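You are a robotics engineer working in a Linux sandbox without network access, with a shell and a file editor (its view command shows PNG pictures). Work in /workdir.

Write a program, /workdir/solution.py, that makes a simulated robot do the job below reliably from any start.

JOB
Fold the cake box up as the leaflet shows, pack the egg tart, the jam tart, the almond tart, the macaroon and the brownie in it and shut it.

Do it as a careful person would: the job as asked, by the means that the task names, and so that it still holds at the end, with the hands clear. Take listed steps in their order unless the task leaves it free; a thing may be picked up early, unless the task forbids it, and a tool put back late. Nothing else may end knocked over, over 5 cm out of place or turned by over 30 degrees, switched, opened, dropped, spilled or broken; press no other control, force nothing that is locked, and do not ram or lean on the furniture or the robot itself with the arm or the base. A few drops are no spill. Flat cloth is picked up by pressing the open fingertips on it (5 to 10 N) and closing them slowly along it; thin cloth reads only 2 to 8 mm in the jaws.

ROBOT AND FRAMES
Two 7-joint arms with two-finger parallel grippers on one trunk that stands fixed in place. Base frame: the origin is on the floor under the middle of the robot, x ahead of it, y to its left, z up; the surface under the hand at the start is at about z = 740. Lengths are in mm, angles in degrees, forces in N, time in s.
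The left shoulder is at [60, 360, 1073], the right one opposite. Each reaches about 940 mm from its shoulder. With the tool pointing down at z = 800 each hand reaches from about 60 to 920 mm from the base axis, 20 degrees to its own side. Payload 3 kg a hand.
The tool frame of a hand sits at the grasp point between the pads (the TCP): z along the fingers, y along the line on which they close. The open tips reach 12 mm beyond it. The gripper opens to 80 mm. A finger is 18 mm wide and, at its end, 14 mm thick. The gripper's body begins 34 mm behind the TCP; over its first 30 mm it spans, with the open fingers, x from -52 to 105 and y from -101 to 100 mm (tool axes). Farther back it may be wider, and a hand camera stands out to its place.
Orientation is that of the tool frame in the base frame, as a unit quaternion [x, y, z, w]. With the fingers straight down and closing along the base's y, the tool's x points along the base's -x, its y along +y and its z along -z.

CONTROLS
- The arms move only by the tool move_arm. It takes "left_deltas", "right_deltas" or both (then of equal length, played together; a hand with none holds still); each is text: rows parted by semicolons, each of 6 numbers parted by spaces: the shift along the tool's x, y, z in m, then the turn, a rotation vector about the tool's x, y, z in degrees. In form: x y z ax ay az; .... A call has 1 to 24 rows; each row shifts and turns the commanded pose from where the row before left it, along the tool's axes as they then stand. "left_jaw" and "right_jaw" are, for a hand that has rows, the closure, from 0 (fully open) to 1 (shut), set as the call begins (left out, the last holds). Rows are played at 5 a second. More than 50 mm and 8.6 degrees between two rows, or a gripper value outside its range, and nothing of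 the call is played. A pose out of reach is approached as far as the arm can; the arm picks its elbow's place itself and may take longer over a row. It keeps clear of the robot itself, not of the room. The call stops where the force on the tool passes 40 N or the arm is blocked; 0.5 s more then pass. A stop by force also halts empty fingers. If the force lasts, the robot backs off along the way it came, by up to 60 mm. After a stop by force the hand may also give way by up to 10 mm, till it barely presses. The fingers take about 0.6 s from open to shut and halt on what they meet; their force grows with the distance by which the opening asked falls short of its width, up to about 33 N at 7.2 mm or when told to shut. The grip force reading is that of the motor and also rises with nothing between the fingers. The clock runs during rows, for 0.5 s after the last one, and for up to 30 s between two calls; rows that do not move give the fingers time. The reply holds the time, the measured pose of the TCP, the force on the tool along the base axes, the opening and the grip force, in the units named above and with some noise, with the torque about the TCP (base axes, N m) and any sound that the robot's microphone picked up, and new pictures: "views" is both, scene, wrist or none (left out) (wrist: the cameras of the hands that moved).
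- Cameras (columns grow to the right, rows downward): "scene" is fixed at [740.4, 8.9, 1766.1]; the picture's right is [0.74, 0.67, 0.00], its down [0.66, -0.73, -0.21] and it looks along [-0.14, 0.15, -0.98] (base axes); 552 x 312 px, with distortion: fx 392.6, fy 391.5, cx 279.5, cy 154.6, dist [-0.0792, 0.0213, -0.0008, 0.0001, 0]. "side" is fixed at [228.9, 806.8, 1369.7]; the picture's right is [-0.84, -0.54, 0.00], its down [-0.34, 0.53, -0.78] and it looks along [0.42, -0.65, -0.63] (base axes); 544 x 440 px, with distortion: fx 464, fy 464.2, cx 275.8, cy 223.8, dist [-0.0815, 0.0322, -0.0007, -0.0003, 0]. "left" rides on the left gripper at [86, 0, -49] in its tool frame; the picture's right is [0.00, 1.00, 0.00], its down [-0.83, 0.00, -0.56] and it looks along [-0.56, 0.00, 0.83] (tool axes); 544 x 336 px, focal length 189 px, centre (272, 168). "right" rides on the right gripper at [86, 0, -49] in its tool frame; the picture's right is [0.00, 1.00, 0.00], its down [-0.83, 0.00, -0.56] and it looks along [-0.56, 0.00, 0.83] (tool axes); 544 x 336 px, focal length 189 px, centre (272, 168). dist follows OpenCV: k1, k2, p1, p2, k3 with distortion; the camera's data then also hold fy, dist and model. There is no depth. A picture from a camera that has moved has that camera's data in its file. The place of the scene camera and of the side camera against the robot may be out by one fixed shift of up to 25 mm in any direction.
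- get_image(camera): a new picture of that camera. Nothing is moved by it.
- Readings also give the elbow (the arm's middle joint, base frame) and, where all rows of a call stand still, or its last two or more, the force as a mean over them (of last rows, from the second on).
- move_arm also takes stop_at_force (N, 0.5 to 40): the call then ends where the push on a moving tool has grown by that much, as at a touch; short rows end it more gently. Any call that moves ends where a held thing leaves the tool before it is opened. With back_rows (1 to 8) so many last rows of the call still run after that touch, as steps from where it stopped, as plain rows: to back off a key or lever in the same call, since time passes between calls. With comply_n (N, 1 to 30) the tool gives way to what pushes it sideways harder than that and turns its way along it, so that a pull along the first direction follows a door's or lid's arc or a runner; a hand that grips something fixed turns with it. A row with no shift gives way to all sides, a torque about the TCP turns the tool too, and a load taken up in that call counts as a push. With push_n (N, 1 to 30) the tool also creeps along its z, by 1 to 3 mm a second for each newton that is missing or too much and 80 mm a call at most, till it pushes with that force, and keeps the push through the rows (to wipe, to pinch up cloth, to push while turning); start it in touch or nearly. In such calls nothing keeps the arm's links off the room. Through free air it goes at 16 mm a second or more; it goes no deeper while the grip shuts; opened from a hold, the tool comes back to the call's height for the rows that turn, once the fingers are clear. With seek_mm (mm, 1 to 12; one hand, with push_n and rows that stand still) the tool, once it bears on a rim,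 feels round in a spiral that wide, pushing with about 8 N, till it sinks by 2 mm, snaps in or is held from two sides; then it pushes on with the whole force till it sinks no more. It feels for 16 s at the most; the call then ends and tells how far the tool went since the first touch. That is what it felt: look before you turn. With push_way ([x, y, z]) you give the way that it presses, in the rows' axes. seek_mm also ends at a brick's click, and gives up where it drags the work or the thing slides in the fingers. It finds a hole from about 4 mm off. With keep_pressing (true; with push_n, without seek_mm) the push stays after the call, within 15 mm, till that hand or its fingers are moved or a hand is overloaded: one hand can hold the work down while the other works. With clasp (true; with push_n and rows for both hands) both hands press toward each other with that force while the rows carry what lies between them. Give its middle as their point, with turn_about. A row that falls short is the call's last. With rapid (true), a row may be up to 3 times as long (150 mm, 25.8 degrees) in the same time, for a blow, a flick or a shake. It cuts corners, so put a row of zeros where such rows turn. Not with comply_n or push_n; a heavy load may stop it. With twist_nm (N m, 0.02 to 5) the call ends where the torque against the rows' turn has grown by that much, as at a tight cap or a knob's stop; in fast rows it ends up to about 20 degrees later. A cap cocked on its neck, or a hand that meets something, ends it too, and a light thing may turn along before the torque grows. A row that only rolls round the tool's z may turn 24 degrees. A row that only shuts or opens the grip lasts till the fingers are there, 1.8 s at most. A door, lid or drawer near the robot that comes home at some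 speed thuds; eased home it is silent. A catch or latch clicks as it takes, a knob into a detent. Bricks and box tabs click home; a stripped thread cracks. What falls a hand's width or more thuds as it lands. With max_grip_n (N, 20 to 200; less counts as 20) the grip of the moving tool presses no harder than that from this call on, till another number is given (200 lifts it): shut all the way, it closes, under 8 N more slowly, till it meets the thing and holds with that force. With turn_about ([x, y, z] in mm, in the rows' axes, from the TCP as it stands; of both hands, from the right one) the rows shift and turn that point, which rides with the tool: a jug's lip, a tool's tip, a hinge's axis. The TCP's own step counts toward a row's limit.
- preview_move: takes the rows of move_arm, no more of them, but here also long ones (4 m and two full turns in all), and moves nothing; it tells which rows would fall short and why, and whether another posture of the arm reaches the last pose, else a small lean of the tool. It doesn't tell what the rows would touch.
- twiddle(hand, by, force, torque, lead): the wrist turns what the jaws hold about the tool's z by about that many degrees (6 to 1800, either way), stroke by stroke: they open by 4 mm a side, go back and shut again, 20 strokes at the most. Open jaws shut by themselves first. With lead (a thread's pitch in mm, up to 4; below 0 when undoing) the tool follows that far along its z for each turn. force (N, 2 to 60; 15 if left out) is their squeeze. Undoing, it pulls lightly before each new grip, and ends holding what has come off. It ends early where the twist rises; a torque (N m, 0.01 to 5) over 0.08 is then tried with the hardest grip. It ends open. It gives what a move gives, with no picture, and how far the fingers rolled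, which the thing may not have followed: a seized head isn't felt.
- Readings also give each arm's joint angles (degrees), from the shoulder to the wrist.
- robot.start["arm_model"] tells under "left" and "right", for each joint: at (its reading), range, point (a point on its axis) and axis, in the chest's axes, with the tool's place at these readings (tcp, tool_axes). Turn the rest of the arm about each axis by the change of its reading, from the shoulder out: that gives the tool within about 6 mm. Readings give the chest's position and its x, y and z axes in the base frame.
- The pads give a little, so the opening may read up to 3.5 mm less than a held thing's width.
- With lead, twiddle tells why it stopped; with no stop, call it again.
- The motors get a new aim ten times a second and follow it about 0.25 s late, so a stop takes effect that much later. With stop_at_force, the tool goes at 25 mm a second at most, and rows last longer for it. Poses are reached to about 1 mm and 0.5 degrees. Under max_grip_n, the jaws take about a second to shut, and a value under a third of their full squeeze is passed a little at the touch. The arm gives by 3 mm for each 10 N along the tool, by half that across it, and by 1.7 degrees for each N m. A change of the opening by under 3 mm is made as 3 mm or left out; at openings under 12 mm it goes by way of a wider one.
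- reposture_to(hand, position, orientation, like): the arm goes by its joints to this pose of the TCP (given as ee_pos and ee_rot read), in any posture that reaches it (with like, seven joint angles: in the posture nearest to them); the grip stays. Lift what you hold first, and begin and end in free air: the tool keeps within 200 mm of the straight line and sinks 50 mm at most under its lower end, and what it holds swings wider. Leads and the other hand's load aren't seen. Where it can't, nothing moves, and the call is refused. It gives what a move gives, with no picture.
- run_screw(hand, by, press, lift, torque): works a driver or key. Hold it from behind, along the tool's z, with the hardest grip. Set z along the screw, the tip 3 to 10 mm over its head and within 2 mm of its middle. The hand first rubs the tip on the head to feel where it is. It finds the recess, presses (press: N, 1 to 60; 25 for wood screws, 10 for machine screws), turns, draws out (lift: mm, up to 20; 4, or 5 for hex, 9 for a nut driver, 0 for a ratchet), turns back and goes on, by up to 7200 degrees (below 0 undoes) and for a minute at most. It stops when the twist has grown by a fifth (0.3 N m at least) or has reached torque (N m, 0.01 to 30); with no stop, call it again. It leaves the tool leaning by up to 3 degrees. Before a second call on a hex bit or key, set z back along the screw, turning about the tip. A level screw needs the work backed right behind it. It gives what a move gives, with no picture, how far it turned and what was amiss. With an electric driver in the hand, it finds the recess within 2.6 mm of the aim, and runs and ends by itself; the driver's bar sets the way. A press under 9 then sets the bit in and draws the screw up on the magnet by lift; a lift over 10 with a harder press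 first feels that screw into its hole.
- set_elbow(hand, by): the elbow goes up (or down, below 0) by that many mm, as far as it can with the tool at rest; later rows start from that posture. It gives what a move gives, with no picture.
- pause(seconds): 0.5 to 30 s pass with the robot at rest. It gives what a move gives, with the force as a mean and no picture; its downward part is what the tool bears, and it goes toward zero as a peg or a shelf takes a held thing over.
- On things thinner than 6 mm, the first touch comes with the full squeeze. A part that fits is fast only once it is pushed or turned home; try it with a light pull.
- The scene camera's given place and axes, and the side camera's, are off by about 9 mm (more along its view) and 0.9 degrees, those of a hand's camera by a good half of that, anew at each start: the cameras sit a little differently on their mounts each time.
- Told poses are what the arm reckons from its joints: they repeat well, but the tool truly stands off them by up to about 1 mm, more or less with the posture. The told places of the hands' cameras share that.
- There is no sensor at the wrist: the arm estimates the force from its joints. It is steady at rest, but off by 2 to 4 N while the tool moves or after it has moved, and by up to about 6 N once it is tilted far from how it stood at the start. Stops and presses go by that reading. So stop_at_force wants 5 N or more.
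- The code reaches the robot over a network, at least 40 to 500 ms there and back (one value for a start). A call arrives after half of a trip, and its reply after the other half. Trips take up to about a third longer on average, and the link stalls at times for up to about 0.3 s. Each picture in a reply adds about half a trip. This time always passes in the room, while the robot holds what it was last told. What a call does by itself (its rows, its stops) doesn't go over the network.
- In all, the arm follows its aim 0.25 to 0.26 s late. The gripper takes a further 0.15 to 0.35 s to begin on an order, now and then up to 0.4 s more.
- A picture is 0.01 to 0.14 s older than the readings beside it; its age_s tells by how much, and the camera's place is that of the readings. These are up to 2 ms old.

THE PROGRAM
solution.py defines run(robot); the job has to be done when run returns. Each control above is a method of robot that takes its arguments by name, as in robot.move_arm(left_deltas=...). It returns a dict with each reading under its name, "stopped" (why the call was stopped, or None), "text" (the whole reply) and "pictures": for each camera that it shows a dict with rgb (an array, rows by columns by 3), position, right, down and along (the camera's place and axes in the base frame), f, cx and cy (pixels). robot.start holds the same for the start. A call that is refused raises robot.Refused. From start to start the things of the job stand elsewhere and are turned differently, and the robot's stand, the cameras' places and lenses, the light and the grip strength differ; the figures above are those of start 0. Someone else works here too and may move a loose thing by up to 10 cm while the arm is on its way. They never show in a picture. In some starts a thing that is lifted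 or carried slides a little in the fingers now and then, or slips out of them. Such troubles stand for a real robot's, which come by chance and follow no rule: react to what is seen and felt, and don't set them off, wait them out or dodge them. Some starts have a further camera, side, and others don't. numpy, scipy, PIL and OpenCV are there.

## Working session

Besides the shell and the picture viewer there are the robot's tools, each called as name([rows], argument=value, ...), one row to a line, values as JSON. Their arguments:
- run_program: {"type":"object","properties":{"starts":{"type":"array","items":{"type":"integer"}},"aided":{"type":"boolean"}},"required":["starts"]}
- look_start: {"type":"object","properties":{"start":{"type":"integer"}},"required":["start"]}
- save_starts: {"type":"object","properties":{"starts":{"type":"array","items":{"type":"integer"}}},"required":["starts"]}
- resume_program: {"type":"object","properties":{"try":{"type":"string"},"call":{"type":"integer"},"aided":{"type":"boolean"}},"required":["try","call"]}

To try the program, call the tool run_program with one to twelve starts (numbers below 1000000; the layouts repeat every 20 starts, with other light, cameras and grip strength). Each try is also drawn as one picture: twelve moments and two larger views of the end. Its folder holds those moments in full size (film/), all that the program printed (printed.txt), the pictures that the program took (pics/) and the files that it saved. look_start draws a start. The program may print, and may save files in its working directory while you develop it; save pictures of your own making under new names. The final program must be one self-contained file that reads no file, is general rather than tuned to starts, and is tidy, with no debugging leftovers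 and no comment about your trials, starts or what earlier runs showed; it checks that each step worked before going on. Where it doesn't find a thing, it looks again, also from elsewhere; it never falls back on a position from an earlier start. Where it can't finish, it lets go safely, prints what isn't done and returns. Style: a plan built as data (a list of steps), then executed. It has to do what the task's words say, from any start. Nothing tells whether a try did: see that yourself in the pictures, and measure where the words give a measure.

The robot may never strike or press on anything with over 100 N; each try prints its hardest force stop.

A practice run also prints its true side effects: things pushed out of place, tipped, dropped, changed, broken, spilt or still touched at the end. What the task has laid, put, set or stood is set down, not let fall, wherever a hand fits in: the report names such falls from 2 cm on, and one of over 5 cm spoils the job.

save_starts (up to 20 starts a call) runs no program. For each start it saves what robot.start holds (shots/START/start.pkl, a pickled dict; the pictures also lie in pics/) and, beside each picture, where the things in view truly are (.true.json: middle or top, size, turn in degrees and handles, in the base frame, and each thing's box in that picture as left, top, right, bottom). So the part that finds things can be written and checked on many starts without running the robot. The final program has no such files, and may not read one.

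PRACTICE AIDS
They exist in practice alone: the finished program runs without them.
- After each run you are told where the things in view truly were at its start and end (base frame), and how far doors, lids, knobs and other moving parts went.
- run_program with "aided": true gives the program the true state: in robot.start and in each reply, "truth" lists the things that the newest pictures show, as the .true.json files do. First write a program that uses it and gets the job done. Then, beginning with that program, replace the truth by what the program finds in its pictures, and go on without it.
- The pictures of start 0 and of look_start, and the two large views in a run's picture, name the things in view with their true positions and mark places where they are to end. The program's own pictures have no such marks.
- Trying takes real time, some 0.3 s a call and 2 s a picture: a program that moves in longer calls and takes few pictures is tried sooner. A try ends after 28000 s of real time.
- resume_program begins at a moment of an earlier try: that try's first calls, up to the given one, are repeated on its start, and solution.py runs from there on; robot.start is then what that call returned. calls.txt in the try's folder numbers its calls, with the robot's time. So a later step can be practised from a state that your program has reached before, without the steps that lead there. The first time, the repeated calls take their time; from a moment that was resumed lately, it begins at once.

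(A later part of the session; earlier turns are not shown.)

run_program(starts=[0,1,3,6,7,8], aided=true)

```text
start 0: the program ran to its end; ended at 1096 s after 545 calls; force stops 0; side effects: none; picture: runs/066_start0/film.png
truly, at the start (base frame, mm): cake box middle [657.0, 213.0, 741.0], turned 13.0 degrees; egg tart middle [520.0, -35.0, 761.0], turned -92.0 degrees; cake box inside top [657.0, 215.0, 743.0], turned 13.0 degrees; jam tart middle [517.0, -119.0, 761.0], turned -88.0 degrees; almond tart middle [605.0, -38.0, 761.0], turned -84.0 degrees; macaroon middle [602.0, -121.0, 762.0], turned -80.0 degrees; brownie middle [688.0, -82.0, 761.0], turned -76.0 degrees; cake box back wall middle [631.0, 326.0, 741.0], turned to -0.0 degrees (shut 90.0, open 0.0); cake box left back ear middle [523.0, 300.0, 741.0], turned to 0.0 degrees (shut 90.0, open 0.0); blue saucer middle [720.0, -300.0, 758.0], turned -90.0 degrees; cake box right back ear middle [738.0, 350.0, 741.0], turned to 0.0 degrees (shut 90.0, open 0.0); cake box lid middle [605.0, 433.0, 741.0], turned to 0.0 degrees (shut 90.0, open 0.0); cake box left side middle [550.0, 187.0, 741.0], turned to 0.0 degrees (shut 90.0, open 0.0); cake box left lid wing middle [506.0, 413.0, 741.0], turned to 0.0 degrees (shut 90.0, open 0.0); cake box right side middle [765.0, 238.0, 741.0], turned to 0.0 degrees (shut 90.0, open 0.0); cake box right lid wing middle [702.0, 459.0, 741.0], turned to 0.0 degrees (shut 90.0, open 0.0)
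truly, at the end (base frame, mm): cake box middle [562.0, 138.0, 741.0], turned -1.0 degrees; egg tart middle [522.0, 145.0, 754.0], turned -80.0 degrees; cake box inside top [562.0, 140.0, 743.0], turned -1.0 degrees; jam tart middle [607.0, 144.0, 754.0], turned -86.0 degrees; almond tart middle [564.0, 192.0, 754.0], turned -85.0 degrees; macaroon middle [529.0, 92.0, 755.0], turned -81.0 degrees; brownie middle [595.0, 91.0, 754.0], turned -91.0 degrees; brown pastry board middle [603.0, -80.0, 745.0], turned -92.0 degrees; cake box wall top middle [561.0, 50.0, 790.0], turned to 81.4 degrees (shut 90.0, open 0.0); cake box back wall middle [564.0, 231.0, 766.0], turned to 87.4 degrees (shut 90.0, open 0.0); cake box front wall middle [561.0, 47.0, 766.0], turned to 89.5 degrees (shut 90.0, open 0.0); cake box left back ear middle [504.0, 228.0, 766.0], turned to 89.4 degrees (shut 90.0, open 0.0); cake box right back ear middle [623.0, 226.0, 766.0], turned to 89.6 degrees (shut 90.0, open 0.0); cake box inner wall middle [561.0, 54.0, 767.0], turned to 97.7 degrees (shut 90.0, open 0.0); cake box lid flap middle [561.0, 58.0, 769.0], turned to 86.7 degrees (shut 90.0, open 0.0); cake box left front ear middle [503.0, 51.0, 766.0], turned to 89.6 degrees (shut 90.0, open 0.0)
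truly, parts that move: cake box back wall turns from 90 (shut) to 0 (open) degrees: -0 at the start, -1.9 to 90.5 on the way, 87.4 at the end; cake box left back ear turns from 90 (shut) to 0 (open) degrees: 0 at the start, -11.8 to 170.6 on the way, 89.4 at the end; cake box right back ear turns from 90 (shut) to 0 (open) degrees: 0 at the start, -11.6 to 171.5 on the way, 89.6 at the end; cake box lid turns from 90 (shut) to 0 (open) degrees: 0 at the start, -4.7 to 93 on the way, 93 at the end; cake box left side turns from 90 (shut) to 0 (open) degrees: 0 at the start, 0 to 143.4 on the way, 89.9 at the end; cake box left lid wing turns from 90 (shut) to 0 (open) degrees: 0 at the start, 0 to 161.1 on the way, 92.2 at the end; cake box right side turns from 90 (shut) to 0 (open) degrees: 0 at the start, 0 to 143.3 on the way, 88.8 at the end; cake box right lid wing turns from 90 (shut) to 0 (open) degrees: 0 at the start, 0 to 158.9 on the way, 90.6 at the end
done, calls 545

start 1: the program ran to its end; ended at 1061 s after 591 calls; force stops 0; side effects: none; picture: runs/066_start1/film.png
truly, at the start (base frame, mm): cake box middle [657.0, 222.0, 741.0], turned -12.0 degrees; egg tart middle [571.0, -26.0, 761.0], turned -96.0 degrees; cake box inside top [657.0, 223.0, 743.0], turned -12.0 degrees; jam tart middle [562.0, -109.0, 761.0], turned -92.0 degrees; almond tart middle [655.0, -35.0, 761.0], turned -88.0 degrees; macaroon middle [647.0, -118.0, 762.0], turned -84.0 degrees; brownie middle [736.0, -85.0, 761.0], turned -80.0 degrees; cake box left side middle [548.0, 244.0, 741.0], turned to 0.0 degrees (shut 90.0, open 0.0); cake box left back ear middle [572.0, 357.0, 741.0], turned to 0.0 degrees (shut 90.0, open 0.0);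 cake box back wall middle [680.0, 335.0, 741.0], turned to -0.0 degrees (shut 90.0, open 0.0); cake box left front ear middle [525.0, 129.0, 741.0], turned to -0.0 degrees (shut 90.0, open 0.0); brown pastry board middle [651.0, -76.0, 745.0], turned -96.0 degrees; blue saucer middle [770.0, -300.0, 758.0], turned -90.0 degrees; cake box front wall middle [634.0, 108.0, 741.0], turned to -0.0 degrees (shut 90.0, open 0.0); cake box left lid wing middle [604.0, 467.0, 741.0], turned to 0.0 degrees (shut 90.0, open 0.0); cake box wall top middle [628.0, 81.0, 741.0], turned to -0.0 degrees (shut 90.0, open 0.0)
truly, at the end (base frame, mm): cake box middle [572.0, 156.0, 741.0], turned 3.0 degrees; egg tart middle [530.0, 159.0, 754.0], turned -72.0 degrees; cake box inside top [572.0, 157.0, 743.0], turned 3.0 degrees; jam tart middle [613.0, 165.0, 754.0], turned -97.0 degrees; almond tart middle [568.0, 210.0, 754.0], turned -84.0 degrees; macaroon middle [541.0, 106.0, 755.0], turned -55.0 degrees; brownie middle [607.0, 113.0, 754.0], turned -86.0 degrees; brown pastry board middle [651.0, -76.0, 745.0], turned -96.0 degrees; cake box back wall middle [567.0, 248.0, 766.0], turned to 87.4 degrees (shut 90.0, open 0.0); cake box wall top middle [577.0, 67.0, 790.0], turned to 81.1 degrees (shut 90.0, open 0.0); cake box right back ear middle [627.0, 247.0, 766.0], turned to 89.5 degrees (shut 90.0, open 0.0); cake box left back ear middle [508.0, 241.0, 766.0], turned to 89.4 degrees (shut 90.0, open 0.0); cake box front wall middle [577.0, 64.0, 766.0], turned to 89.5 degrees (shut 90.0, open 0.0); cake box inner wall middle [577.0, 71.0, 767.0], turned to 97.9 degrees (shut 90.0, open 0.0); cake box lid flap middle [577.0, 76.0, 767.0], turned to 86.2 degrees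 (shut 90.0, open 0.0); cake box left front ear middle [520.0, 64.0, 766.0], turned to 89.6 degrees (shut 90.0, open 0.0)
truly, parts that move: cake box left side turns from 90 (shut) to 0 (open) degrees: 0 at the start, 0 to 143 on the way, 89.7 at the end; cake box left back ear turns from 90 (shut) to 0 (open) degrees: 0 at the start, -10.5 to 170.6 on the way, 89.4 at the end; cake box back wall turns from 90 (shut) to 0 (open) degrees: -0 at the start, -1.8 to 90.5 on the way, 87.4 at the end; cake box left front ear turns from 90 (shut) to 0 (open) degrees: -0 at the start, -10.4 to 161.9 on the way, 89.6 at the end; cake box front wall turns from 90 (shut) to 0 (open) degrees: -0 at the start, -0.1 to 91.1 on the way, 89.5 at the end; cake box left lid wing turns from 90 (shut) to 0 (open) degrees: 0 at the start, 0 to 160.4 on the way, 90.2 at the end; cake box wall top turns from 90 (shut) to 0 (open) degrees: -0 at the start, -0 to 92.2 on the way, 81.1 at the end; cake box inner wall turns from 90 (shut) to 0 (open) degrees: 0 at the start, 0 to 109.7 on the way, 97.9 at the end
Could not fold up the back wall: the back wall is not up
Could not pack the macaroon: the macaroon is not in the fingers
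done, calls 591

start 3: the program ran to its end; ended at 1165 s after 566 calls; force stops 0; side effects: none; picture: runs/066_start3/film.png
truly, at the start (base frame, mm): cake box middle [626.0, 154.0, 741.0], turned 6.0 degrees; egg tart middle [515.0, -88.0, 761.0], turned -90.0 degrees; cake box inside top [626.0, 156.0, 743.0], turned 6.0 degrees; jam tart middle [515.0, -172.0, 761.0], turned -86.0 degrees; almond tart middle [600.0, -88.0, 761.0], turned -82.0 degrees; macaroon middle [600.0, -172.0, 762.0], turned -78.0 degrees; brownie middle [685.0, -130.0, 761.0], turned -74.0 degrees; blue saucer middle [720.0, -350.0, 758.0], turned -90.0 degrees; cake box back wall middle [614.0, 269.0, 741.0], turned to -0.0 degrees (shut 90.0, open 0.0); cake box right back ear middle [724.0, 280.0, 741.0], turned to 0.0 degrees (shut 90.0, open 0.0); cake box right side middle [736.0, 165.0, 741.0], turned to 0.0 degrees (shut 90.0, open 0.0); cake box left back ear middle [504.0, 257.0, 741.0], turned to 0.0 degrees (shut 90.0, open 0.0); cake box left side middle [516.0, 142.0, 741.0], turned to 0.0 degrees (shut 90.0, open 0.0); red napkin middle [568.0, -527.0, 768.0], its own corners [[547.0, -497.0, 741.0], [566.0, -651.0, 741.0], [664.0, -463.0, 767.0], [582.0, -378.0, 749.0]], 21% lying open; brown pastry board middle [600.0, -130.0, 745.0], turned -90.0 degrees; cake box lid middle [602.0, 379.0, 741.0], turned to 0.0 degrees (shut 90.0, open 0.0)
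truly, at the end (base frame, mm): cake box middle [563.0, 114.0, 741.0], turned -1.0 degrees; egg tart middle [525.0, 122.0, 754.0], turned -79.0 degrees; cake box inside top [563.0, 116.0, 743.0], turned -1.0 degrees; jam tart middle [608.0, 122.0, 754.0], turned -84.0 degrees; almond tart middle [564.0, 167.0, 754.0], turned -82.0 degrees; macaroon middle [530.0, 69.0, 755.0], turned -79.0 degrees; brownie middle [596.0, 66.0, 754.0], turned -91.0 degrees; brown pastry board middle [600.0, -130.0, 745.0], turned -90.0 degrees; cake box wall top middle [561.0, 26.0, 790.0], turned to 81.8 degrees (shut 90.0, open 0.0); cake box back wall middle [564.0, 207.0, 766.0], turned to 87.4 degrees (shut 90.0, open 0.0); cake box front wall middle [561.0, 23.0, 766.0], turned to 89.5 degrees (shut 90.0, open 0.0); cake box inner wall middle [561.0, 30.0, 767.0], turned to 97.2 degrees (shut 90.0, open 0.0); cake box right back ear middle [623.0, 202.0, 766.0], turned to 89.6 degrees (shut 90.0, open 0.0); cake box left back ear middle [504.0, 204.0, 766.0], turned to 89.4 degrees (shut 90.0, open 0.0); cake box lid flap middle [562.0, 34.0, 768.0], turned to 86.6 degrees (shut 90.0, open 0.0); cake box right front ear middle [619.0, 25.0, 766.0], turned to 89.6 degrees (shut 90.0, open 0.0)
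truly, parts that move: cake box back wall turns from 90 (shut) to 0 (open) degrees: -0 at the start, -0.1 to 90.5 on the way, 87.4 at the end; cake box right back ear turns from 90 (shut) to 0 (open) degrees: 0 at the start, -9.7 to 171.9 on the way, 89.6 at the end; cake box right side turns from 90 (shut) to 0 (open) degrees: 0 at the start, 0 to 142.3 on the way, 88.8 at the end; cake box left back ear turns from 90 (shut) to 0 (open) degrees: 0 at the start, -14.7 to 170.3 on the way, 89.4 at the end; cake box left side turns from 90 (shut) to 0 (open) degrees: 0 at the start, 0 to 144.9 on the way, 89.9 at the end; cake box lid turns from 90 (shut) to 0 (open) degrees: 0 at the start, -4.9 to 93.1 on the way, 93.1 at the end; cake box inner wall turns from 90 (shut) to 0 (open) degrees: 0 at the start, 0 to 107.7 on the way, 97.2 at the end; cake box wall top turns from 90 (shut) to 0 (open) degrees: -0 at the start, -0 to 97.4 on the way, 81.8 at the end
Could not set the left side upright: the left side springs back to 75 degrees
done, calls 566

start 6: the program ran to its end; ended at 1010 s after 559 calls; force stops 0; side effects: none; picture: runs/066_start6/film.png
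truly, at the start (base frame, mm): cake box middle [656.0, 215.0, 741.0], turned 21.0 degrees; egg tart middle [488.0, -44.0, 761.0], turned -98.0 degrees; cake box inside top [656.0, 216.0, 743.0], turned 21.0 degrees; jam tart middle [477.0, -127.0, 761.0], turned -94.0 degrees; almond tart middle [572.0, -55.0, 761.0], turned -90.0 degrees; macaroon middle [561.0, -139.0, 762.0], turned -86.0 degrees; brownie middle [651.0, -109.0, 761.0], turned -82.0 degrees; brown pastry board middle [567.0, -97.0, 745.0], turned -98.0 degrees; cake box back wall middle [614.0, 323.0, 741.0], turned to -0.0 degrees (shut 90.0, open 0.0); cake box left side middle [553.0, 175.0, 741.0], turned to 0.0 degrees (shut 90.0, open 0.0); cake box right side middle [759.0, 255.0, 741.0], turned to 0.0 degrees (shut 90.0, open 0.0); cake box front wall middle [698.0, 107.0, 741.0], turned to -0.0 degrees (shut 90.0, open 0.0); cake box left back ear middle [511.0, 282.0, 741.0], turned to 0.0 degrees (shut 90.0, open 0.0); cake box wall top middle [708.0, 81.0, 741.0], turned to -0.0 degrees (shut 90.0, open 0.0); cake box right back ear middle [717.0, 362.0, 741.0], turned to 0.0 degrees (shut 90.0, open 0.0); blue saucer middle [720.0, -300.0, 758.0], turned -90.0 degrees
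truly, at the end (base frame, mm): cake box middle [567.0, 130.0, 741.0], turned 1.0 degrees; egg tart middle [523.0, 137.0, 754.0], turned -92.0 degrees; cake box inside top [567.0, 132.0, 743.0], turned 1.0 degrees; jam tart middle [608.0, 137.0, 754.0], turned -90.0 degrees; almond tart middle [566.0, 183.0, 754.0], turned -86.0 degrees; macaroon middle [535.0, 82.0, 755.0], turned -85.0 degrees; brownie middle [601.0, 84.0, 754.0], turned -89.0 degrees; brown pastry board middle [567.0, -97.0, 745.0], turned -98.0 degrees; cake box wall top middle [568.0, 41.0, 790.0], turned to 81.6 degrees (shut 90.0, open 0.0); cake box back wall middle [565.0, 222.0, 766.0], turned to 87.9 degrees (shut 90.0, open 0.0); cake box front wall middle [568.0, 38.0, 766.0], turned to 89.5 degrees (shut 90.0, open 0.0); cake box left back ear middle [506.0, 218.0, 766.0], turned to 89.4 degrees (shut 90.0, open 0.0); cake box inner wall middle [568.0, 45.0, 767.0], turned to 97.4 degrees (shut 90.0, open 0.0); cake box right back ear middle [625.0, 219.0, 766.0], turned to 90.2 degrees (shut 90.0, open 0.0); cake box lid flap middle [568.0, 49.0, 768.0], turned to 87.1 degrees (shut 90.0, open 0.0); cake box left front ear middle [510.0, 41.0, 766.0], turned to 89.6 degrees (shut 90.0, open 0.0)
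truly, parts that move: cake box back wall turns from 90 (shut) to 0 (open) degrees: -0 at the start, -0.2 to 90.5 on the way, 87.9 at the end; cake box left side turns from 90 (shut) to 0 (open) degrees: 0 at the start, 0 to 144.8 on the way, 89.9 at the end; cake box right side turns from 90 (shut) to 0 (open) degrees: 0 at the start, 0 to 143 on the way, 88.8 at the end; cake box front wall turns from 90 (shut) to 0 (open) degrees: -0 at the start, -0 to 90.8 on the way, 89.5 at the end; cake box left back ear turns from 90 (shut) to 0 (open) degrees: 0 at the start, -14.8 to 172 on the way, 89.4 at the end; cake box wall top turns from 90 (shut) to 0 (open) degrees: -0 at the start, -0 to 96.8 on the way, 81.6 at the end; cake box right back ear turns from 90 (shut) to 0 (open) degrees: 0 at the start, -10.9 to 167.3 on the way, 90.2 at the end; cake box inner wall turns from 90 (shut) to 0 (open) degrees: 0 at the start, 0 to 107.8 on the way, 97.4 at the end
done, calls 559

start 7: the program ran to its end; ended at 1062 s after 605 calls; force stops 0; side effects: none; picture: runs/066_start7/film.png
truly, at the start (base frame, mm): cake box middle [730.0, 172.0, 741.0], turned -18.0 degrees; egg tart middle [613.0, -78.0, 761.0], turned -94.0 degrees; cake box inside top [731.0, 173.0, 743.0], turned -18.0 degrees; jam tart middle [607.0, -161.0, 761.0], turned -90.0 degrees; almond tart middle [698.0, -84.0, 761.0], turned -86.0 degrees; macaroon middle [692.0, -167.0, 762.0], turned -82.0 degrees; brownie middle [780.0, -132.0, 761.0], turned -78.0 degrees; cake box left front ear middle [589.0, 93.0, 741.0], turned to -0.0 degrees (shut 90.0, open 0.0); cake box left side middle [625.0, 205.0, 741.0], turned to 0.0 degrees (shut 90.0, open 0.0);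 cake box left back ear middle [660.0, 315.0, 741.0], turned to 0.0 degrees (shut 90.0, open 0.0); cake box front wall middle [695.0, 61.0, 741.0], turned to -0.0 degrees (shut 90.0, open 0.0); cake box wall top middle [687.0, 35.0, 741.0], turned to -0.0 degrees (shut 90.0, open 0.0); brown pastry board middle [695.0, -125.0, 745.0], turned -94.0 degrees; cake box inner wall middle [679.0, 10.0, 741.0], turned to 0.0 degrees (shut 90.0, open 0.0); cake box back wall middle [765.0, 282.0, 741.0], turned to -0.0 degrees (shut 90.0, open 0.0); cake box left lid wing middle [704.0, 421.0, 741.0], turned to 0.0 degrees (shut 90.0, open 0.0)
truly, at the end (base frame, mm): cake box middle [597.0, 125.0, 741.0], turned 0.0 degrees; egg tart middle [556.0, 132.0, 754.0], turned -76.0 degrees; cake box inside top [597.0, 127.0, 743.0], turned 0.0 degrees; jam tart middle [640.0, 131.0, 754.0], turned -86.0 degrees; almond tart middle [598.0, 179.0, 754.0], turned -87.0 degrees; macaroon middle [563.0, 76.0, 755.0], turned -83.0 degrees; brownie middle [631.0, 76.0, 754.0], turned -91.0 degrees; cake box back wall middle [597.0, 218.0, 766.0], turned to 87.5 degrees (shut 90.0, open 0.0); brown pastry board middle [695.0, -125.0, 745.0], turned -94.0 degrees; cake box wall top middle [596.0, 37.0, 789.0], turned to 91.0 degrees (shut 90.0, open 0.0); cake box right back ear middle [656.0, 213.0, 766.0], turned to 89.4 degrees (shut 90.0, open 0.0); cake box left back ear middle [537.0, 214.0, 766.0], turned to 89.4 degrees (shut 90.0, open 0.0); cake box front wall middle [596.0, 33.0, 766.0], turned to 89.4 degrees (shut 90.0, open 0.0); cake box inner wall middle [596.0, 40.0, 766.0], turned to 88.2 degrees (shut 90.0, open 0.0); cake box lid flap middle [596.0, 45.0, 766.0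], turned to 85.9 degrees (shut 90.0, open 0.0); cake box left front ear middle [539.0, 37.0, 766.0], turned to 89.6 degrees (shut 90.0, open 0.0)
truly, parts that move: cake box left front ear turns from 90 (shut) to 0 (open) degrees: -0 at the start, -13.7 to 161.6 on the way, 89.6 at the end; cake box left side turns from 90 (shut) to 0 (open) degrees: 0 at the start, 0 to 144.5 on the way, 89.8 at the end; cake box left back ear turns from 90 (shut) to 0 (open) degrees: 0 at the start, -13.8 to 169.7 on the way, 89.4 at the end; cake box front wall turns from 90 (shut) to 0 (open) degrees: -0 at the start, -0 to 90.9 on the way, 89.4 at the end; cake box wall top turns from 90 (shut) to 0 (open) degrees: -0 at the start, -0 to 96.3 on the way, 91 at the end; cake box inner wall turns from 90 (shut) to 0 (open) degrees: 0 at the start, 0 to 108.7 on the way, 88.2 at the end; cake box back wall turns from 90 (shut) to 0 (open) degrees: -0 at the start, -1.8 to 90.5 on the way, 87.5 at the end; cake box left lid wing turns from 90 (shut) to 0 (open) degrees: 0 at the start, 0 to 162.1 on the way, 90.9 at the end
Could not set the left side upright: the left side springs back to 75 degrees
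Could not pack the jam tart: the jam tart is not in the fingers
Could not pack the macaroon: the macaroon is not in the fingers
done, calls 605

start 8: the program ran to its end; ended at 1028 s after 538 calls; force stops 0; side effects: none; picture: runs/066_start8/film.png
truly, at the start (base frame, mm): cake box middle [580.0, 60.0, 741.0], turned -18.0 degrees; egg tart middle [500.0, -185.0, 761.0], turned -91.0 degrees; cake box inside top [580.0, 62.0, 743.0], turned -18.0 degrees; jam tart middle [499.0, -269.0, 761.0], turned -87.0 degrees; almond tart middle [585.0, -187.0, 761.0], turned -83.0 degrees; macaroon middle [584.0, -271.0, 762.0], turned -79.0 degrees; brownie middle [669.0, -230.0, 761.0], turned -75.0 degrees; cake box left side middle [474.0, 94.0, 741.0], turned to 0.0 degrees (shut 90.0, open 0.0); cake box left front ear middle [438.0, -18.0, 741.0], turned to -0.0 degrees (shut 90.0, open 0.0); cake box left back ear middle [510.0, 204.0, 741.0], turned to 0.0 degrees (shut 90.0, open 0.0); cake box front wall middle [544.0, -50.0, 741.0], turned to -0.0 degrees (shut 90.0, open 0.0); cake box wall top middle [535.0, -76.0, 741.0], turned to -0.0 degrees (shut 90.0, open 0.0); cake box back wall middle [615.0, 170.0, 741.0], turned to -0.0 degrees (shut 90.0, open 0.0); cake box inner wall middle [527.0, -102.0, 741.0], turned to 0.0 degrees (shut 90.0, open 0.0); brown pastry board middle [584.0, -229.0, 745.0], turned -91.0 degrees; cake box right side middle [685.0, 26.0, 741.0], turned to 0.0 degrees (shut 90.0, open 0.0)
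truly, at the end (base frame, mm): cake box middle [558.0, 115.0, 741.0], turned 1.0 degrees; egg tart middle [516.0, 122.0, 754.0], turned -77.0 degrees; cake box inside top [558.0, 117.0, 743.0], turned 1.0 degrees; jam tart middle [601.0, 123.0, 754.0], turned -81.0 degrees; almond tart middle [556.0, 169.0, 754.0], turned -81.0 degrees; cake box wall top middle [560.0, 27.0, 790.0], turned to 81.8 degrees (shut 90.0, open 0.0); brown pastry board middle [584.0, -229.0, 745.0], turned -91.0 degrees; cake box back wall middle [556.0, 208.0, 766.0], turned to 87.4 degrees (shut 90.0, open 0.0); cake box front wall middle [561.0, 23.0, 766.0], turned to 89.5 degrees (shut 90.0, open 0.0); cake box right back ear middle [616.0, 205.0, 766.0], turned to 89.6 degrees (shut 90.0, open 0.0); cake box inner wall middle [560.0, 30.0, 767.0], turned to 97.2 degrees (shut 90.0, open 0.0); cake box left back ear middle [497.0, 202.0, 766.0], turned to 89.4 degrees (shut 90.0, open 0.0); cake box lid flap middle [560.0, 35.0, 768.0], turned to 86.4 degrees (shut 90.0, open 0.0); cake box left front ear middle [503.0, 25.0, 766.0], turned to 89.6 degrees (shut 90.0, open 0.0); cake box right front ear middle [618.0, 28.0, 766.0], turned to 89.6 degrees (shut 90.0, open 0.0); cake box lid middle [558.0, 122.0, 788.0], turned to 93.3 degrees (shut 90.0, open 0.0)
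truly, parts that move: cake box left side turns from 90 (shut) to 0 (open) degrees: 0 at the start, 0 to 142.7 on the way, 89.8 at the end; cake box left front ear turns from 90 (shut) to 0 (open) degrees: -0 at the start, -10.2 to 160.2 on the way, 89.6 at the end; cake box left back ear turns from 90 (shut) to 0 (open) degrees: 0 at the start, -10.3 to 172 on the way, 89.4 at the end; cake box front wall turns from 90 (shut) to 0 (open) degrees: -0 at the start, -0 to 90.6 on the way, 89.5 at the end; cake box wall top turns from 90 (shut) to 0 (open) degrees: -0 at the start, -0 to 97.6 on the way, 81.8 at the end; cake box back wall turns from 90 (shut) to 0 (open) degrees: -0 at the start, -0.1 to 90.5 on the way, 87.4 at the end; cake box inner wall turns from 90 (shut) to 0 (open) degrees: 0 at the start, 0 to 108 on the way, 97.2 at the end; cake box right side turns from 90 (shut) to 0 (open) degrees: 0 at the start, 0 to 142.7 on the way, 88.8 at the end
done, calls 538
```

```bash
cd /workdir && ./sm 066 && for s in 3 7; do ./lg 066_start$s 4 | awk '/^STEP 6/{exit} /STEP|LOOK|tru|PRINT/'; done
```

```text
== 066_start0: 640 lines, last STEP 23 call 511 t1008 shut the lid
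  s23 LID elevation 181.0 tru [562.0, 138.0, 741.0] -1.0 tilt0 BW=87 FW=90 IW=98 LB=89 LW=92 LS=90 LID=93 WT=81
  s23 PRINT done, calls 545
== 066_start1: 695 lines, last STEP 23 call 555 t979 shut the lid
  s13 294 r set_down:821<heave:816<raise_back:1257 STOP stopped in row 9 (right hand): the force on the tool changed by a
  s13 PRINT Could not fold up the back wall: the back wall is not up
  s21 PRINT Could not pack the macaroon: the macaroon is not in the fingers
  s23 LID elevation 181.0 tru [572.0, 156.0, 741.0] 3.0 tilt0 BW=87 FW=90 LB=89 LW=90 LS=90 LID=94 RB=90 WT=81
  s23 PRINT done, calls 591
== 066_start3: 666 lines, last STEP 23 call 532 t1077 shut the lid
  s5 PRINT Could not set the left side upright: the left side springs back to 75 degrees
  s23 LID elevation 181.0 tru [563.0, 114.0, 741.0] -1.0 tilt0 BW=87 FW=90 IW=97 LB=89 LW=92 LS=90 LID=93 WT=82
  s23 PRINT done, calls 566
== 066_start6: 656 lines, last STEP 23 call 525 t932 shut the lid
  s23 LID elevation 181.0 tru [567.0, 130.0, 741.0] 1.0 tilt0 BW=88 FW=90 IW=97 LB=89 LW=92 LS=90 LID=93 WT=82
  s23 PRINT done, calls 559
== 066_start7: 718 lines, last STEP 23 call 569 t981 shut the lid
  s5 PRINT Could not set the left side upright: the left side springs back to 75 degrees
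  s19 PRINT Could not pack the jam tart: the jam tart is not in the fingers
  s21 PRINT Could not pack the macaroon: the macaroon is not in the fingers
  s23 LID elevation 182.0 tru [597.0, 125.0, 741.0] 0.0 tilt0 BW=88 FW=89 LB=89 LW=91 LS=90 LID=94 RB=89 WT=91
  s23 PRINT done, calls 605
== 066_start8: 631 lines, last STEP 23 call 504 t946 shut the lid
  s23 LID elevation 181.0 tru [558.0, 115.0, 741.0] 1.0 tilt0 BW=87 FW=90 IW=97 LB=89 LW=91 LS=90 LID=93 WT=82
  s23 PRINT done, calls 538
STEP 4 call 118 t238 set the right side upright
LOOK est [554.5, 209.7] -2.2 LS=70 RS=75 agree 0.83 cpu 0.6
 tru [554.0, 210.0, 742.0] -2.0 LS=74 RB=-1 RF=-1 RS=75
LOOK est [554.8, 209.1] -2.6 LS=70 RS=80 agree 0.83 cpu 0.6
 tru [555.0, 210.0, 742.0] -2.0 LS=74 RB=-2 RF=-1 RS=80
STEP 5 call 150 t312 set the left side upright
LOOK est [557.1, 209.2] -3.2 LS=80 RS=81 agree 0.85 cpu 0.6
 tru [557.0, 210.0, 742.0] -3.0 LS=80 RB=-2 RF=-1 RS=80
LOOK est [559.0, 208.9] -4.0 LS=75 RS=81 agree 0.87 cpu 0.6
 tru [559.0, 210.0, 742.0] -4.0 LS=83 RB=-2 RF=-1 RS=80
PRINT Could not set the left side upright: the left side springs back to 75 degrees
LOOK est [557.4, 209.5] -4.3 LS=85 RS=78 agree 0.76 cpu 0.5
 tru [559.0, 210.0, 742.0] -4.0 LS=83 RB=-2 RF=-1 RS=80
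STEP 4 call 118 t203 set the right side upright
LOOK est [593.7, 222.7] -10.0 LS=73 RS=75 agree 0.93 cpu 0.6
 tru [593.0, 223.0, 742.0] -10.0 LS=73 RB=-1 RF=-1 RS=74
LOOK est [593.8, 221.7] -10.2 LS=73 RS=80 agree 0.93 cpu 0.5
 tru [593.0, 222.0, 742.0] -10.0 LS=73 RB=-1 RF=-1 RS=79
STEP 5 call 150 t267 set the left side upright
LOOK est [594.2, 222.4] -10.2 LS=75 RS=80 agree 0.88 cpu 0.6
 tru [593.0, 223.0, 742.0] -10.0 LF=-1 LS=79 RB=-1 RF=-1 RS=79
LOOK est [596.7, 223.2] -10.6 LS=75 RS=80 agree 0.84 cpu 0.6
 tru [595.0, 223.0, 742.0] -10.0 LF=-5 LS=82 RB=-1 RF=-1 RS=79
PRINT Could not set the left side upright: the left side springs back to 75 degrees
LOOK est [596.6, 222.5] -10.6 LS=82 RS=81 agree 0.82 cpu 0.8
 tru [595.0, 223.0, 742.0] -10.0 LF=-5 LS=82 RB=-1 RF=-1 RS=79
```

View /workdir/runs/066_start0/film.png

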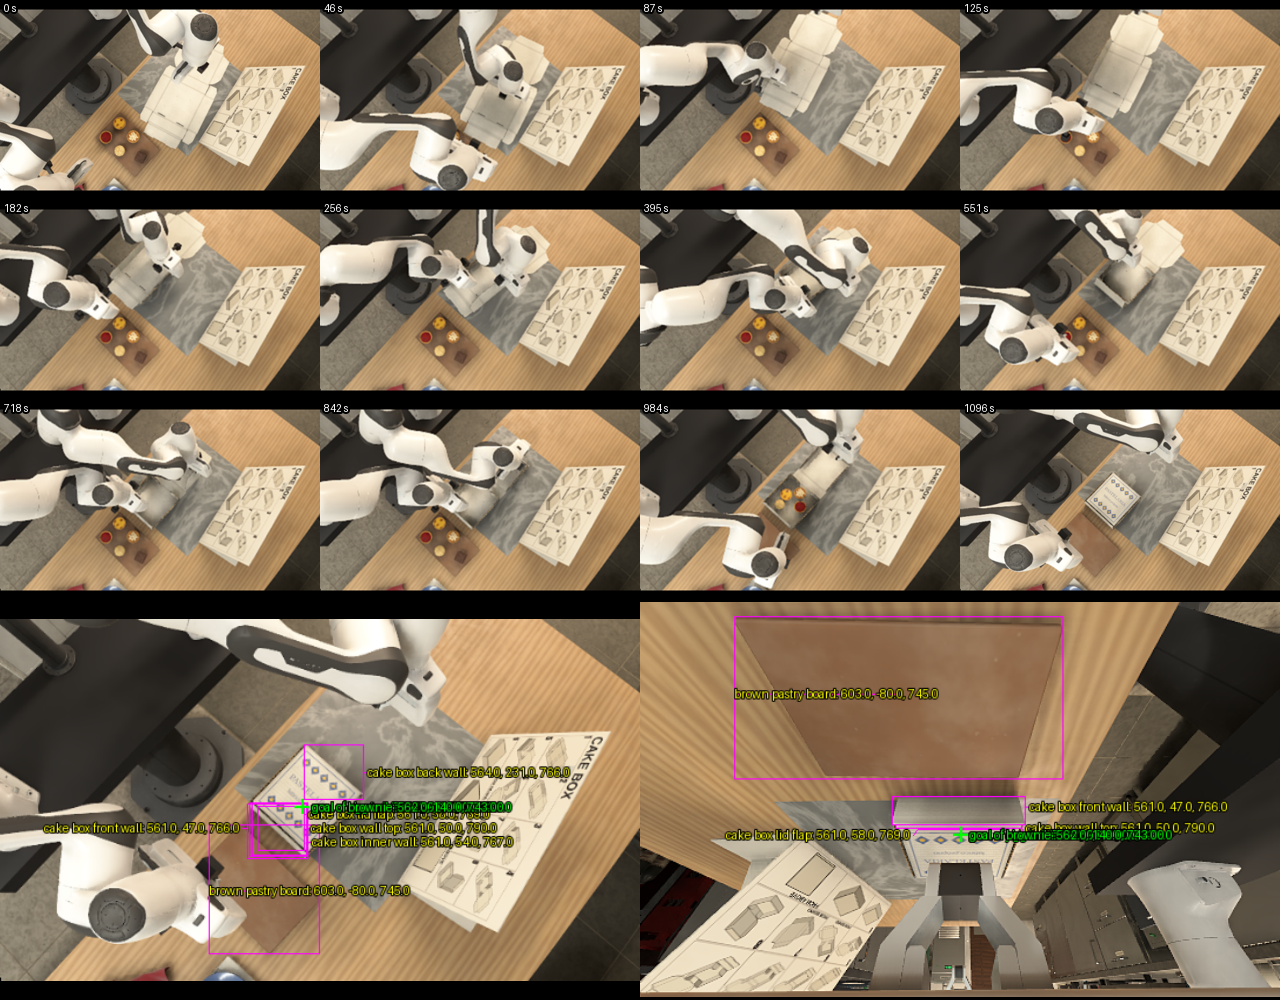

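```bash
cd /workdir && ./lg 066_start1 13 170 | awk '/^STEP 14/{exit} 1' | head -70
```

```text
STEP 13 call 283 t547 fold up the back wall
 284 t551 l park:790<hold_tray:1244 n14 p[1.1 234.8 188.8] F[0.2 -1.1 -1.1] o40/0 
 285 t553 r pinch:808<hold_tray:1245 n8 p[-86.2 -41.5 86.2] F[-1.6 -1. 0.4] o54/0 
 286 t554 r pinch:809<hold_tray:1245<raise_back:1252 n4 p[-85.7 -26.5 44.5] F[-1.3 -1.8 -0.4] o54/0 
 287 t556 r pinch:811<hold_tray:1245<raise_back:1252 n4 p[-85.8 -26.5 44.4] F[-1.3 -1.9 -0.5] o3/34 
 288 t557 r heave:817<hold_tray:1246<raise_back:1252 n1 p[-85.6 -26.4 44.4] F[-4.2 -4.4 9.6] o3/34 
 289 t563 l raise_back:1254 n24 p[-42.5 374.4 122.2] F[-1.2 0.1 -0.2] o0/26 
 290 t564 l raise_back:1254 n5 p[-47.9 392.1 46. ] F[-0.5 -0.7 0. ] o0/26 
 291 t567 r heave:817<raise_back:1255 n10 p[-85.6 -26.2 97.6] F[-0.5 -0.5 -1.4] o0/10 
 292 t568 l raise_back:1256 n7 p[-48.9 391.5 44.8] F[-0.5 -0.9 -1.3] o0/27 STOP stopped in row 1 (right hand): the held thing left the tool; the commanded pose 
 293 t570 l raise_back:1256 n7 p[-50.6 350.4 16.6] F[-0.8 0.6 -1.5] o0/27 
 294 t572 r set_down:821<heave:816<raise_back:1257 n11 p[-85.7 -26.6 64. ] F[-1.9 -1.3 2.5] o0/26 STOP stopped in row 9 (right hand): the force on the tool changed by as 
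 295 t573 r set_down:824<heave:816<raise_back:1257 n1 p[-86.1 -25. 64.2] F[-0.2 -1. 1.1] o0/27 
 296 t574 r heave:817<raise_back:1257 n1 p[-85.9 -24.8 63.9] F[-3.4 -3.9 13.2] o0/26 
 297 t579 l raise_back:1258 n24 p[-50.3 210.8 202.8] F[-0.9 -1.8 -1.2] o0/27 
 298 t585 l raise_back:1258 n24 p[-49.9 115.3 72. ] F[-2.1 -0.3 -1.9] o0/26 
 299 t590 l raise_back:1258 n24 p[-51.1 192.9 196. ] F[-0.5 -1.4 0.1] o0/27 
 300 t594 l raise_back:1258 n15 p[-50.9 345.1 150.2] F[-0.2 -1.5 -2. ] o0/27 
 301 t596 l raise_back:1263 n4 p[-50.4 346.5 259.4] F[-1.6 0.5 -1.1] o0/27 
 302 t600 l picture:864<look:877 n16 p[-45.7 210.5 259.5] F[0.8 1. -1.9] o0/27 
 303 t600 pic left picture:865<look:877<look_at:896
 304 t602 l picture:864<look:877 n3 p[56.2 210.8 258.7] F[0.8 -0.6 -2.4] o0/26 
 305 t602 pic left picture:865<look:877<look_at:896
LOOK est [579.9, 137.8] 2.9 FW=89 IW=98 LB=90 LF=90 LS=90 RB=91 RF=90 RS=90 WT=82 agree 0.67 cpu 1.1
 tru [578.0, 138.0, 741.0] 2.0 FW=90 IW=98 LB=89 LF=90 LS=92 RF=90 RS=89 WT=81
PRINT Could not fold up the back wall: the back wall is not up
 306 t604 r heave:817<release:849<let_go:844 n1 p[-84.4 -15.2 63.9] F[-1.1 -2.9 12.6] o0/27 
 307 t605 r unpinch:835<release:850<let_go:844 n1 p[-84.6 -15.4 64. ] F[-0.9 -0.4 0.9] o40/0 
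 308 t607 r unpinch:836<release:850<let_go:844 n3 p[-85.8 -36.7 113.4] F[-1.5 -0.8 -1.3] o40/0 
 309 t609 r park:790<let_go:844 n7 p[-1.2 -235.8 183.5] F[-0.1 -0.9 -1.3] o40/0 
 310 t612 l park:790<let_go:844 n13 p[-0.1 234.5 190.4] F[0.1 -0.8 -2.9] o0/27 
 311 t615 l picture:864<look:877 n14 p[-44.7 210.3 165.4] F[0.9 2.4 -1. ] o0/27 
 312 t615 pic left picture:865<look:877<look_at:896
 313 t617 l picture:864<look:877 n3 p[54. 209.1 165.2] F[0.3 -0.1 -2.1] o0/27 
 314 t617 pic left picture:865<look:877<look_at:896
LOOK est [576.2, 136.5] 2.4 BW=-1 FW=89 IW=98 LB=88 LF=90 LS=90 LID=1 RB=91 RF=90 RS=90 WT=82 agree 0.78 cpu 1.1
 tru [574.0, 137.0, 742.0] 2.0 FW=90 IW=98 FL=1 RB=90 WT=81
 315 t622 l park:790<hold_tray:1244 n14 p[-0.3 235. 189.7] F[0.3 -0.5 -2.3] o0/26 
 316 t624 r pinch:808<hold_tray:1245 n8 p[-87.7 -40.6 77.1] F[-0.9 -0.2 -0.9] o54/0 
 317 t625 r pinch:809<hold_tray:1245<raise_back:1252 n4 p[-88.1 -25.7 34.8] F[-1. -2.2 0.6] o54/0 
 318 t627 r pinch:811<hold_tray:1245<raise_back:1252 n4 p[-88. -25.8 35. ] F[-0.8 -1.9 0.8] o3/34 
 319 t628 r heave:817<hold_tray:1246<raise_back:1252 n1 p[-87.8 -25.7 35. ] F[-3.5 -4.6 11.9] o3/34 
 320 t634 l raise_back:1254 n24 p[-44. 374.2 123.6] F[-0.2 -1.5 -0.4] o0/26 
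 321 t635 l raise_back:1254 n5 p[-49.5 392. 46.5] F[-0.8 -0.6 -1.9] o0/27 
 322 t638 r heave:817<raise_back:1255 n10 p[-87.4 -26.2 88.4] F[-0.1 -0.9 -1.6] o3/34 
 323 t640 l raise_back:1256 n7 p[-49.2 350.5 16.4] F[-1.1 -0.5 -1.5] o0/27 
 324 t643 r set_down:821<heave:816<raise_back:1257 n11 p[-87.4 -25.8 34.8] F[-2. -3.4 4.9] o3/33 
 325 t644 r heave:817<raise_back:1257 n1 p[-87.2 -25.8 34.8] F[-4.4 -4.5 14.3] o3/34 
 326 t649 l raise_back:1258 n24 p[-49.7 210.2 202.3] F[-1.4 0.1 -1.8] o0/27 
 327 t655 l raise_back:1258 n24 p[-49.1 115.7 70.4] F[-0. 1.3 -0.2] o0/26 
 328 t660 l raise_back:1258 n24 p[-49.4 192.3 194.7] F[-2.2 -1.3 -1.6] o0/26 
 329 t664 l raise_back:1258 n15 p[-50.2 345.3 149.7] F[-0.9 -0.9 -2.1] o0/27 
 330 t665 l raise_back:1263 n4 p[-50.6 345. 260.1] F[-1.9 -1.4 -0.5] o0/27 
 331 t669 l picture:864<look:877 n16 p[-44.9 209.4 259.4] F[1.1 0.2 -1.7] o0/26 
 332 t669 pic left picture:865<look:877<look_at:896
 333 t670 l picture:864<look:877 n3 p[55.1 209.7 259.2] F[0.3 -1.3 -2.2] o0/27 
 334 t670 pic left picture:865<look:877<look_at:896
LOOK est [577.2, 138.6] 3.3 BW=31 FW=89 IW=98 LB=89 LF=90 LS=90 LID=-1 RB=92 RF=90 RS=90 WT=82 agree 0.64 cpu 1.2
 tru [575.0, 139.0, 742.0] 3.0 BW=30 FW=90 IW=98 LB=89 LF=90 LS=91 FL=1 RF=90 WT=81
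```

```bash
cd /workdir && for s in 0 1 3 6 7 8; do echo == $s; ./lg 066_start$s 18 170 | awk '/^STEP 23/{exit} /HELD|PRINT|STOP/' | cut -c1-130; done
```

```text
== 0
 429 t887 r pick:1388<pack:1398 n4 p[-38.9 -165.5 35.6] F[-1. 0.3 0.5] o47/4 STOP stopped in row 4 (right hand): the held thing le
HELD egg tart 0.02 tru [1.3 -0.1 -11.9] 0
HELD egg tart 0.14 tru [0.7 0.2 -12. ] 0
HELD jam tart 0.04 tru [3.1 1.3 -11.1] 0
HELD jam tart 0.21 tru [2.5 1.9 -10.2] 0
 464 t938 r pick:1388<pack:1398 n4 p[45.9 -171.1 31.4] F[-0.7 0.1 1.3] o50/2 STOP stopped in row 4 (right hand): the held thing le
HELD almond tart 0.05 tru [0.1 2.4 -10.6] 0
HELD almond tart 0.12 tru [-0.9 2.4 -10.4] 0
 482 t966 r pick:1388<pack:1398 n4 p[44.4 -253.5 31.1] F[-0.4 -1.2 0.2] o43/1 STOP stopped in row 4 (right hand): the held thing l
HELD macaroon 0.01 tru [0.4 0.7 -8.9] 0
HELD macaroon 0.05 tru [0.3 1.2 -7.9] 0
 500 t994 r pick:1388<pack:1398 n4 p[131.1 -212.5 32.1] F[-0.8 0.1 0.1] o39/2 STOP stopped in row 4 (right hand): the held thing l
HELD brownie 0.02 tru [-0.2 0.4 -11. ] 0
HELD brownie 0.18 tru [-0.2 1.2 -11.3] 0
== 1
 456 t852 r pick:1388<pack:1398 n4 p[-12. -163.5 25.8] F[-0.5 -1.4 -0.1] o43/11 STOP stopped in row 4 (right hand): the held thing
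HELD egg tart 0.03 tru [0. -0.3 -6. ] 1
HELD egg tart 0.22 tru [0.3 -0.1 -5.7] 0
 474 t873 r pick:1388<pack:1398 n4 p[-24.2 -248.3 31.7] F[-0.5 0.1 0.9] o48/2 STOP stopped in row 2 (right hand): the held thing l
HELD jam tart 0.10 tru [0.1 0.5 -12.4] 0
HELD jam tart 0.15 tru [0.3 0.6 -12.8] 0
 492 t897 r pick:1388<pack:1398 n4 p[73.6 -179. 31.6] F[-0.4 -0.9 -1.1] o50/2 STOP stopped in row 4 (right hand): the held thing l
HELD almond tart 0.06 tru [-0.1 3. -10.7] 0
HELD almond tart 0.11 tru [-0.9 2.6 -11.1] 0
HELD macaroon 0.41 tru [12.5 67.7 -33.4] 0
PRINT Could not pack the macaroon: the macaroon is not in the fingers
 526 t944 r pick:1388<pack:1398 n4 p[77.7 -195.3 32.1] F[-1. -0.4 -1.1] o43/1 STOP stopped in row 4 (right hand): the held thing l
HELD macaroon 0.03 tru [-0.3 0.4 -9.7] 0
HELD macaroon 0.14 tru [0.1 0.5 -10.1] 0
 544 t967 r pick:1388<pack:1398 n4 p[150.9 -233.4 32.1] F[0.3 -0.8 -0.5] o39/3 STOP stopped in row 3 (right hand): the held thing 
HELD brownie 0.04 tru [-0.7 2. -10.9] 0
HELD brownie 0.16 tru [-1. 2.5 -10.7] 0
== 3
 451 t950 r pick:1388<pack:1398 n4 p[-46.3 -196.1 33.2] F[-1.8 -0.5 1.4] o44/12 STOP stopped in row 3 (right hand): the held thing
HELD egg tart 0.04 tru [2.8 -0.2 -11. ] 0
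HELD egg tart 0.15 tru [1.2 0. -10.4] 1
HELD jam tart 0.03 tru [3.1 2.2 -10.2] 0
HELD jam tart 0.13 tru [2. 2.3 -10.7] 0
 486 t1005 r pick:1388<pack:1398 n4 p[39.7 -198.6 31.7] F[-1. -1.6 1.5] o48/4 STOP stopped in row 3 (right hand): the held thing l
HELD almond tart 0.03 tru [0.2 2.3 -10.8] 0
HELD almond tart 0.13 tru [-0.6 2.5 -10.5] 0
 504 t1033 r pick:1388<pack:1398 n4 p[40.3 -281.5 30.9] F[-2.1 1. 0.5] o43/2 STOP stopped in row 4 (right hand): the held thing le
HELD macaroon 0.02 tru [0.5 1.4 -8.6] 0
HELD macaroon 0.02 tru [0.2 1.9 -8.9] 0
HELD brownie 0.02 tru [0.1 0.9 -11.8] 0
HELD brownie 0.22 tru [0.3 0.6 -11.5] 0
== 6
 441 t823 r pick:1388<pack:1398 n4 p[-76.1 -165.7 35.1] F[0.1 -0.2 1.5] o50/1 STOP stopped in row 4 (right hand): the held thing l
HELD egg tart 0.03 tru [-1.7 0.7 -10.9] 0
HELD egg tart 0.14 tru [-1.8 1.1 -11.5] 0
HELD jam tart 0.04 tru [-0.4 -0.4 -10.6] 0
HELD jam tart 0.20 tru [0.1 0.4 -10.9] 0
HELD almond tart 0.05 tru [0.5 2. -10.1] 0
HELD almond tart 0.22 tru [-0.7 2.2 -11.5] 0
HELD macaroon 0.02 tru [-0.2 -0.3 -8.9] 0
HELD macaroon 0.06 tru [-0.2 -0.5 -8.6] 0
HELD brownie 0.04 tru [-0.3 0.3 -10.2] 0
HELD brownie 0.09 tru [0. 1.4 -10.1] 0
== 7
 452 t822 r pick:1388<pack:1398 n4 p[18.6 -183.1 33.8] F[0.3 0.5 -0.7] o48/3 STOP stopped in row 3 (right hand): the held thing le
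HELD egg tart 0.03 tru [0. 0.4 -11.7] 0
HELD egg tart 0.29 tru [-0.5 -0.6 -11.5] 0
 470 t844 r pick:1388<pack:1398 n4 p[11.3 -268. 32. ] F[-0.3 -2.2 -0.3] o45/10 STOP stopped in row 3 (right hand): the held thing 
HELD jam tart 0.51 tru [-0.1 0.4 -34.8] 0
PRINT Could not pack the jam tart: the jam tart is not in the fingers
 487 t870 r pick:1388<pack:1398 n4 p[10.8 -266.6 33.1] F[0.3 -0.9 2.3] o44/11 STOP stopped in row 2 (right hand): the held thing l
HELD jam tart 0.05 tru [0.7 1.1 -10.6] 0
HELD jam tart 0.15 tru [-0.1 0. -10.1] 0
 505 t893 r pick:1388<pack:1398 n4 p[104. -191.4 31.2] F[0.4 0.6 0.8] o48/4 STOP stopped in row 2 (right hand): the held thing lef
HELD almond tart 0.03 tru [-0.4 1. -10.3] 0
HELD almond tart 0.09 tru [-1. 2.1 -10. ] 0
 523 t916 r pick:1388<pack:1398 n4 p[97. -274.1 32.6] F[-1.2 1.3 -1.1] o43/0 STOP stopped in row 3 (right hand): the held thing le
HELD macaroon 0.54 tru [-4.6 -1.4 -34.4] 0
PRINT Could not pack the macaroon: the macaroon is not in the fingers
 540 t942 r pick:1388<pack:1398 n4 p[92. -275. 31.9] F[-0.8 0.3 2.6] o43/1 STOP stopped in row 4 (right hand): the held thing left
HELD macaroon 0.01 tru [-0.4 0.6 -9.8] 0
HELD macaroon 0.03 tru [-1.3 0.8 -9.2] 0
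 558 t968 r pick:1388<pack:1398 n4 p[185.5 -237.9 32.1] F[1.3 -1.1 -0.6] o39/2 STOP stopped in row 3 (right hand): the held thing 
HELD brownie 0.02 tru [-0.4 0.2 -11.3] 0
HELD brownie 0.17 tru [-1.2 0.2 -11.4] 0
== 8
 422 t824 r pick:1388<pack:1398 n4 p[-63.9 -294.4 34.2] F[0.4 -0.7 -0.2] o48/2 STOP stopped in row 3 (right hand): the held thing 
HELD egg tart 0.02 tru [-0.8 0.6 -11.7] 0
HELD egg tart 0.19 tru [-1.4 -0.3 -11.7] 1
HELD jam tart 0.05 tru [1.8 1. -11.1] 0
HELD jam tart 0.18 tru [1.3 1.4 -10.5] 0
 457 t875 r pick:1388<pack:1398 n4 p[23.6 -299.6 31. ] F[-1.6 -1.4 -1.7] o49/2 STOP stopped in row 4 (right hand): the held thing 
HELD almond tart 0.03 tru [0.3 2.5 -10.1] 0
HELD almond tart 0.10 tru [-0.8 3.2 -10.6] 0
 475 t902 r pick:1388<pack:1398 n4 p[21.6 -383.5 31.7] F[-1.2 -0.7 -1. ] o43/1 STOP stopped in row 4 (right hand): the held thing 
HELD macaroon 0.01 tru [0.5 0.7 -8.9] 0
HELD macaroon 0.05 tru [-0.3 0.1 -9. ] 0
 493 t931 r pick:1388<pack:1398 n4 p[107.5 -342.1 31.3] F[-1.6 0.3 -0.7] o40/2 STOP stopped in row 4 (right hand): the held thing 
HELD brownie 0.04 tru [-0.4 0.6 -10.8] 0
HELD brownie 0.18 tru [-0.9 0.7 -10.8] 0
```

```bash
cd /workdir && grep -n "STOP" runs/066_start1/log.txt | head -5 | cut -c1-420; for s in 0 1 3 6 7 8; do echo == $s; grep -E "^STEP| r park" runs/066_start$s/log.txt | sed 's/.*STEP \([0-9]*\).*/S\1/; s/.* p\[\([^]]*\)\].*/\1/' | awk '/^S/{printf "%s ",$1;next}{printf "(%.0f,%.0f) ",$1,$3-190}'; echo; done; grep -n "commanded" runs/066_start1/calls.txt | head -3 | cut -c1-600
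```

```text
338:  292 t568 l raise_back:1256 n7 p[-48.9 391.5  44.8] F[-0.5 -0.9 -1.3] o0/27 q[-161  -63  119  111   80  104   10] STOP stopped in row 1 (right hand): the held thing left the tool; the commanded pose 
340:  294 t572 r set_down:821<heave:816<raise_back:1257 n11 p[-85.7 -26.6  64. ] F[-1.9 -1.3  2.5] o0/26 q[ 16  41  29 114 -10  16 -46] STOP stopped in row 9 (right hand): the force on the tool changed by as much as was a
524:  456 t852 r pick:1388<pack:1398 n4 p[ -12.  -163.5   25.8] F[-0.5 -1.4 -0.1] o43/11 q[ 28  39   4 112  -5  30  76] STOP stopped in row 4 (right hand): the held thing left the tool; the commanded pose 
548:  474 t873 r pick:1388<pack:1398 n4 p[ -24.2 -248.3   31.7] F[-0.5  0.1  0.9] o48/2 q[ 12  34  13 123 -16  25   8] STOP stopped in row 2 (right hand): the held thing left the tool; the commanded pose 
572:  492 t897 r pick:1388<pack:1398 n4 p[  73.6 -179.    31.6] F[-0.4 -0.9 -1.1] o50/2 q[  9  50  22  94 -26  42 -46] STOP stopped in row 4 (right hand): the held thing left the tool; the commanded pose 
== 0
S0 S1 S2 S3 S4 S5 S6 S7 S8 S9 S10 S11 S12 S13 S14 S15 S16 S17 S18 S19 S20 S21 S22 S23 
== 1
S0 S1 S2 S3 S4 S5 S6 S7 S8 S9 S10 S11 S12 S13 S14 S15 S16 S17 S18 S19 S20 S21 S22 S23 
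== 3
S0 S1 S2 S3 S4 S5 S6 S7 S8 S9 S10 S11 S12 S13 S14 S15 S16 S17 S18 S19 S20 S21 S22 S23 
== 6
S0 S1 S2 S3 S4 S5 S6 S7 S8 S9 S10 S11 S12 S13 S14 S15 S16 S17 S18 S19 S20 S21 S22 S23 
== 7
S0 S1 S2 S3 S4 S5 S6 S7 S8 S9 S10 S11 S12 S13 S14 S15 S16 S17 S18 S19 S20 S21 S22 S23 
== 8
S0 S1 S2 S3 S4 S5 S6 S7 S8 S9 S10 S11 S12 S13 S14 S15 S16 S17 S18 S19 S20 S21 S22 S23 
```

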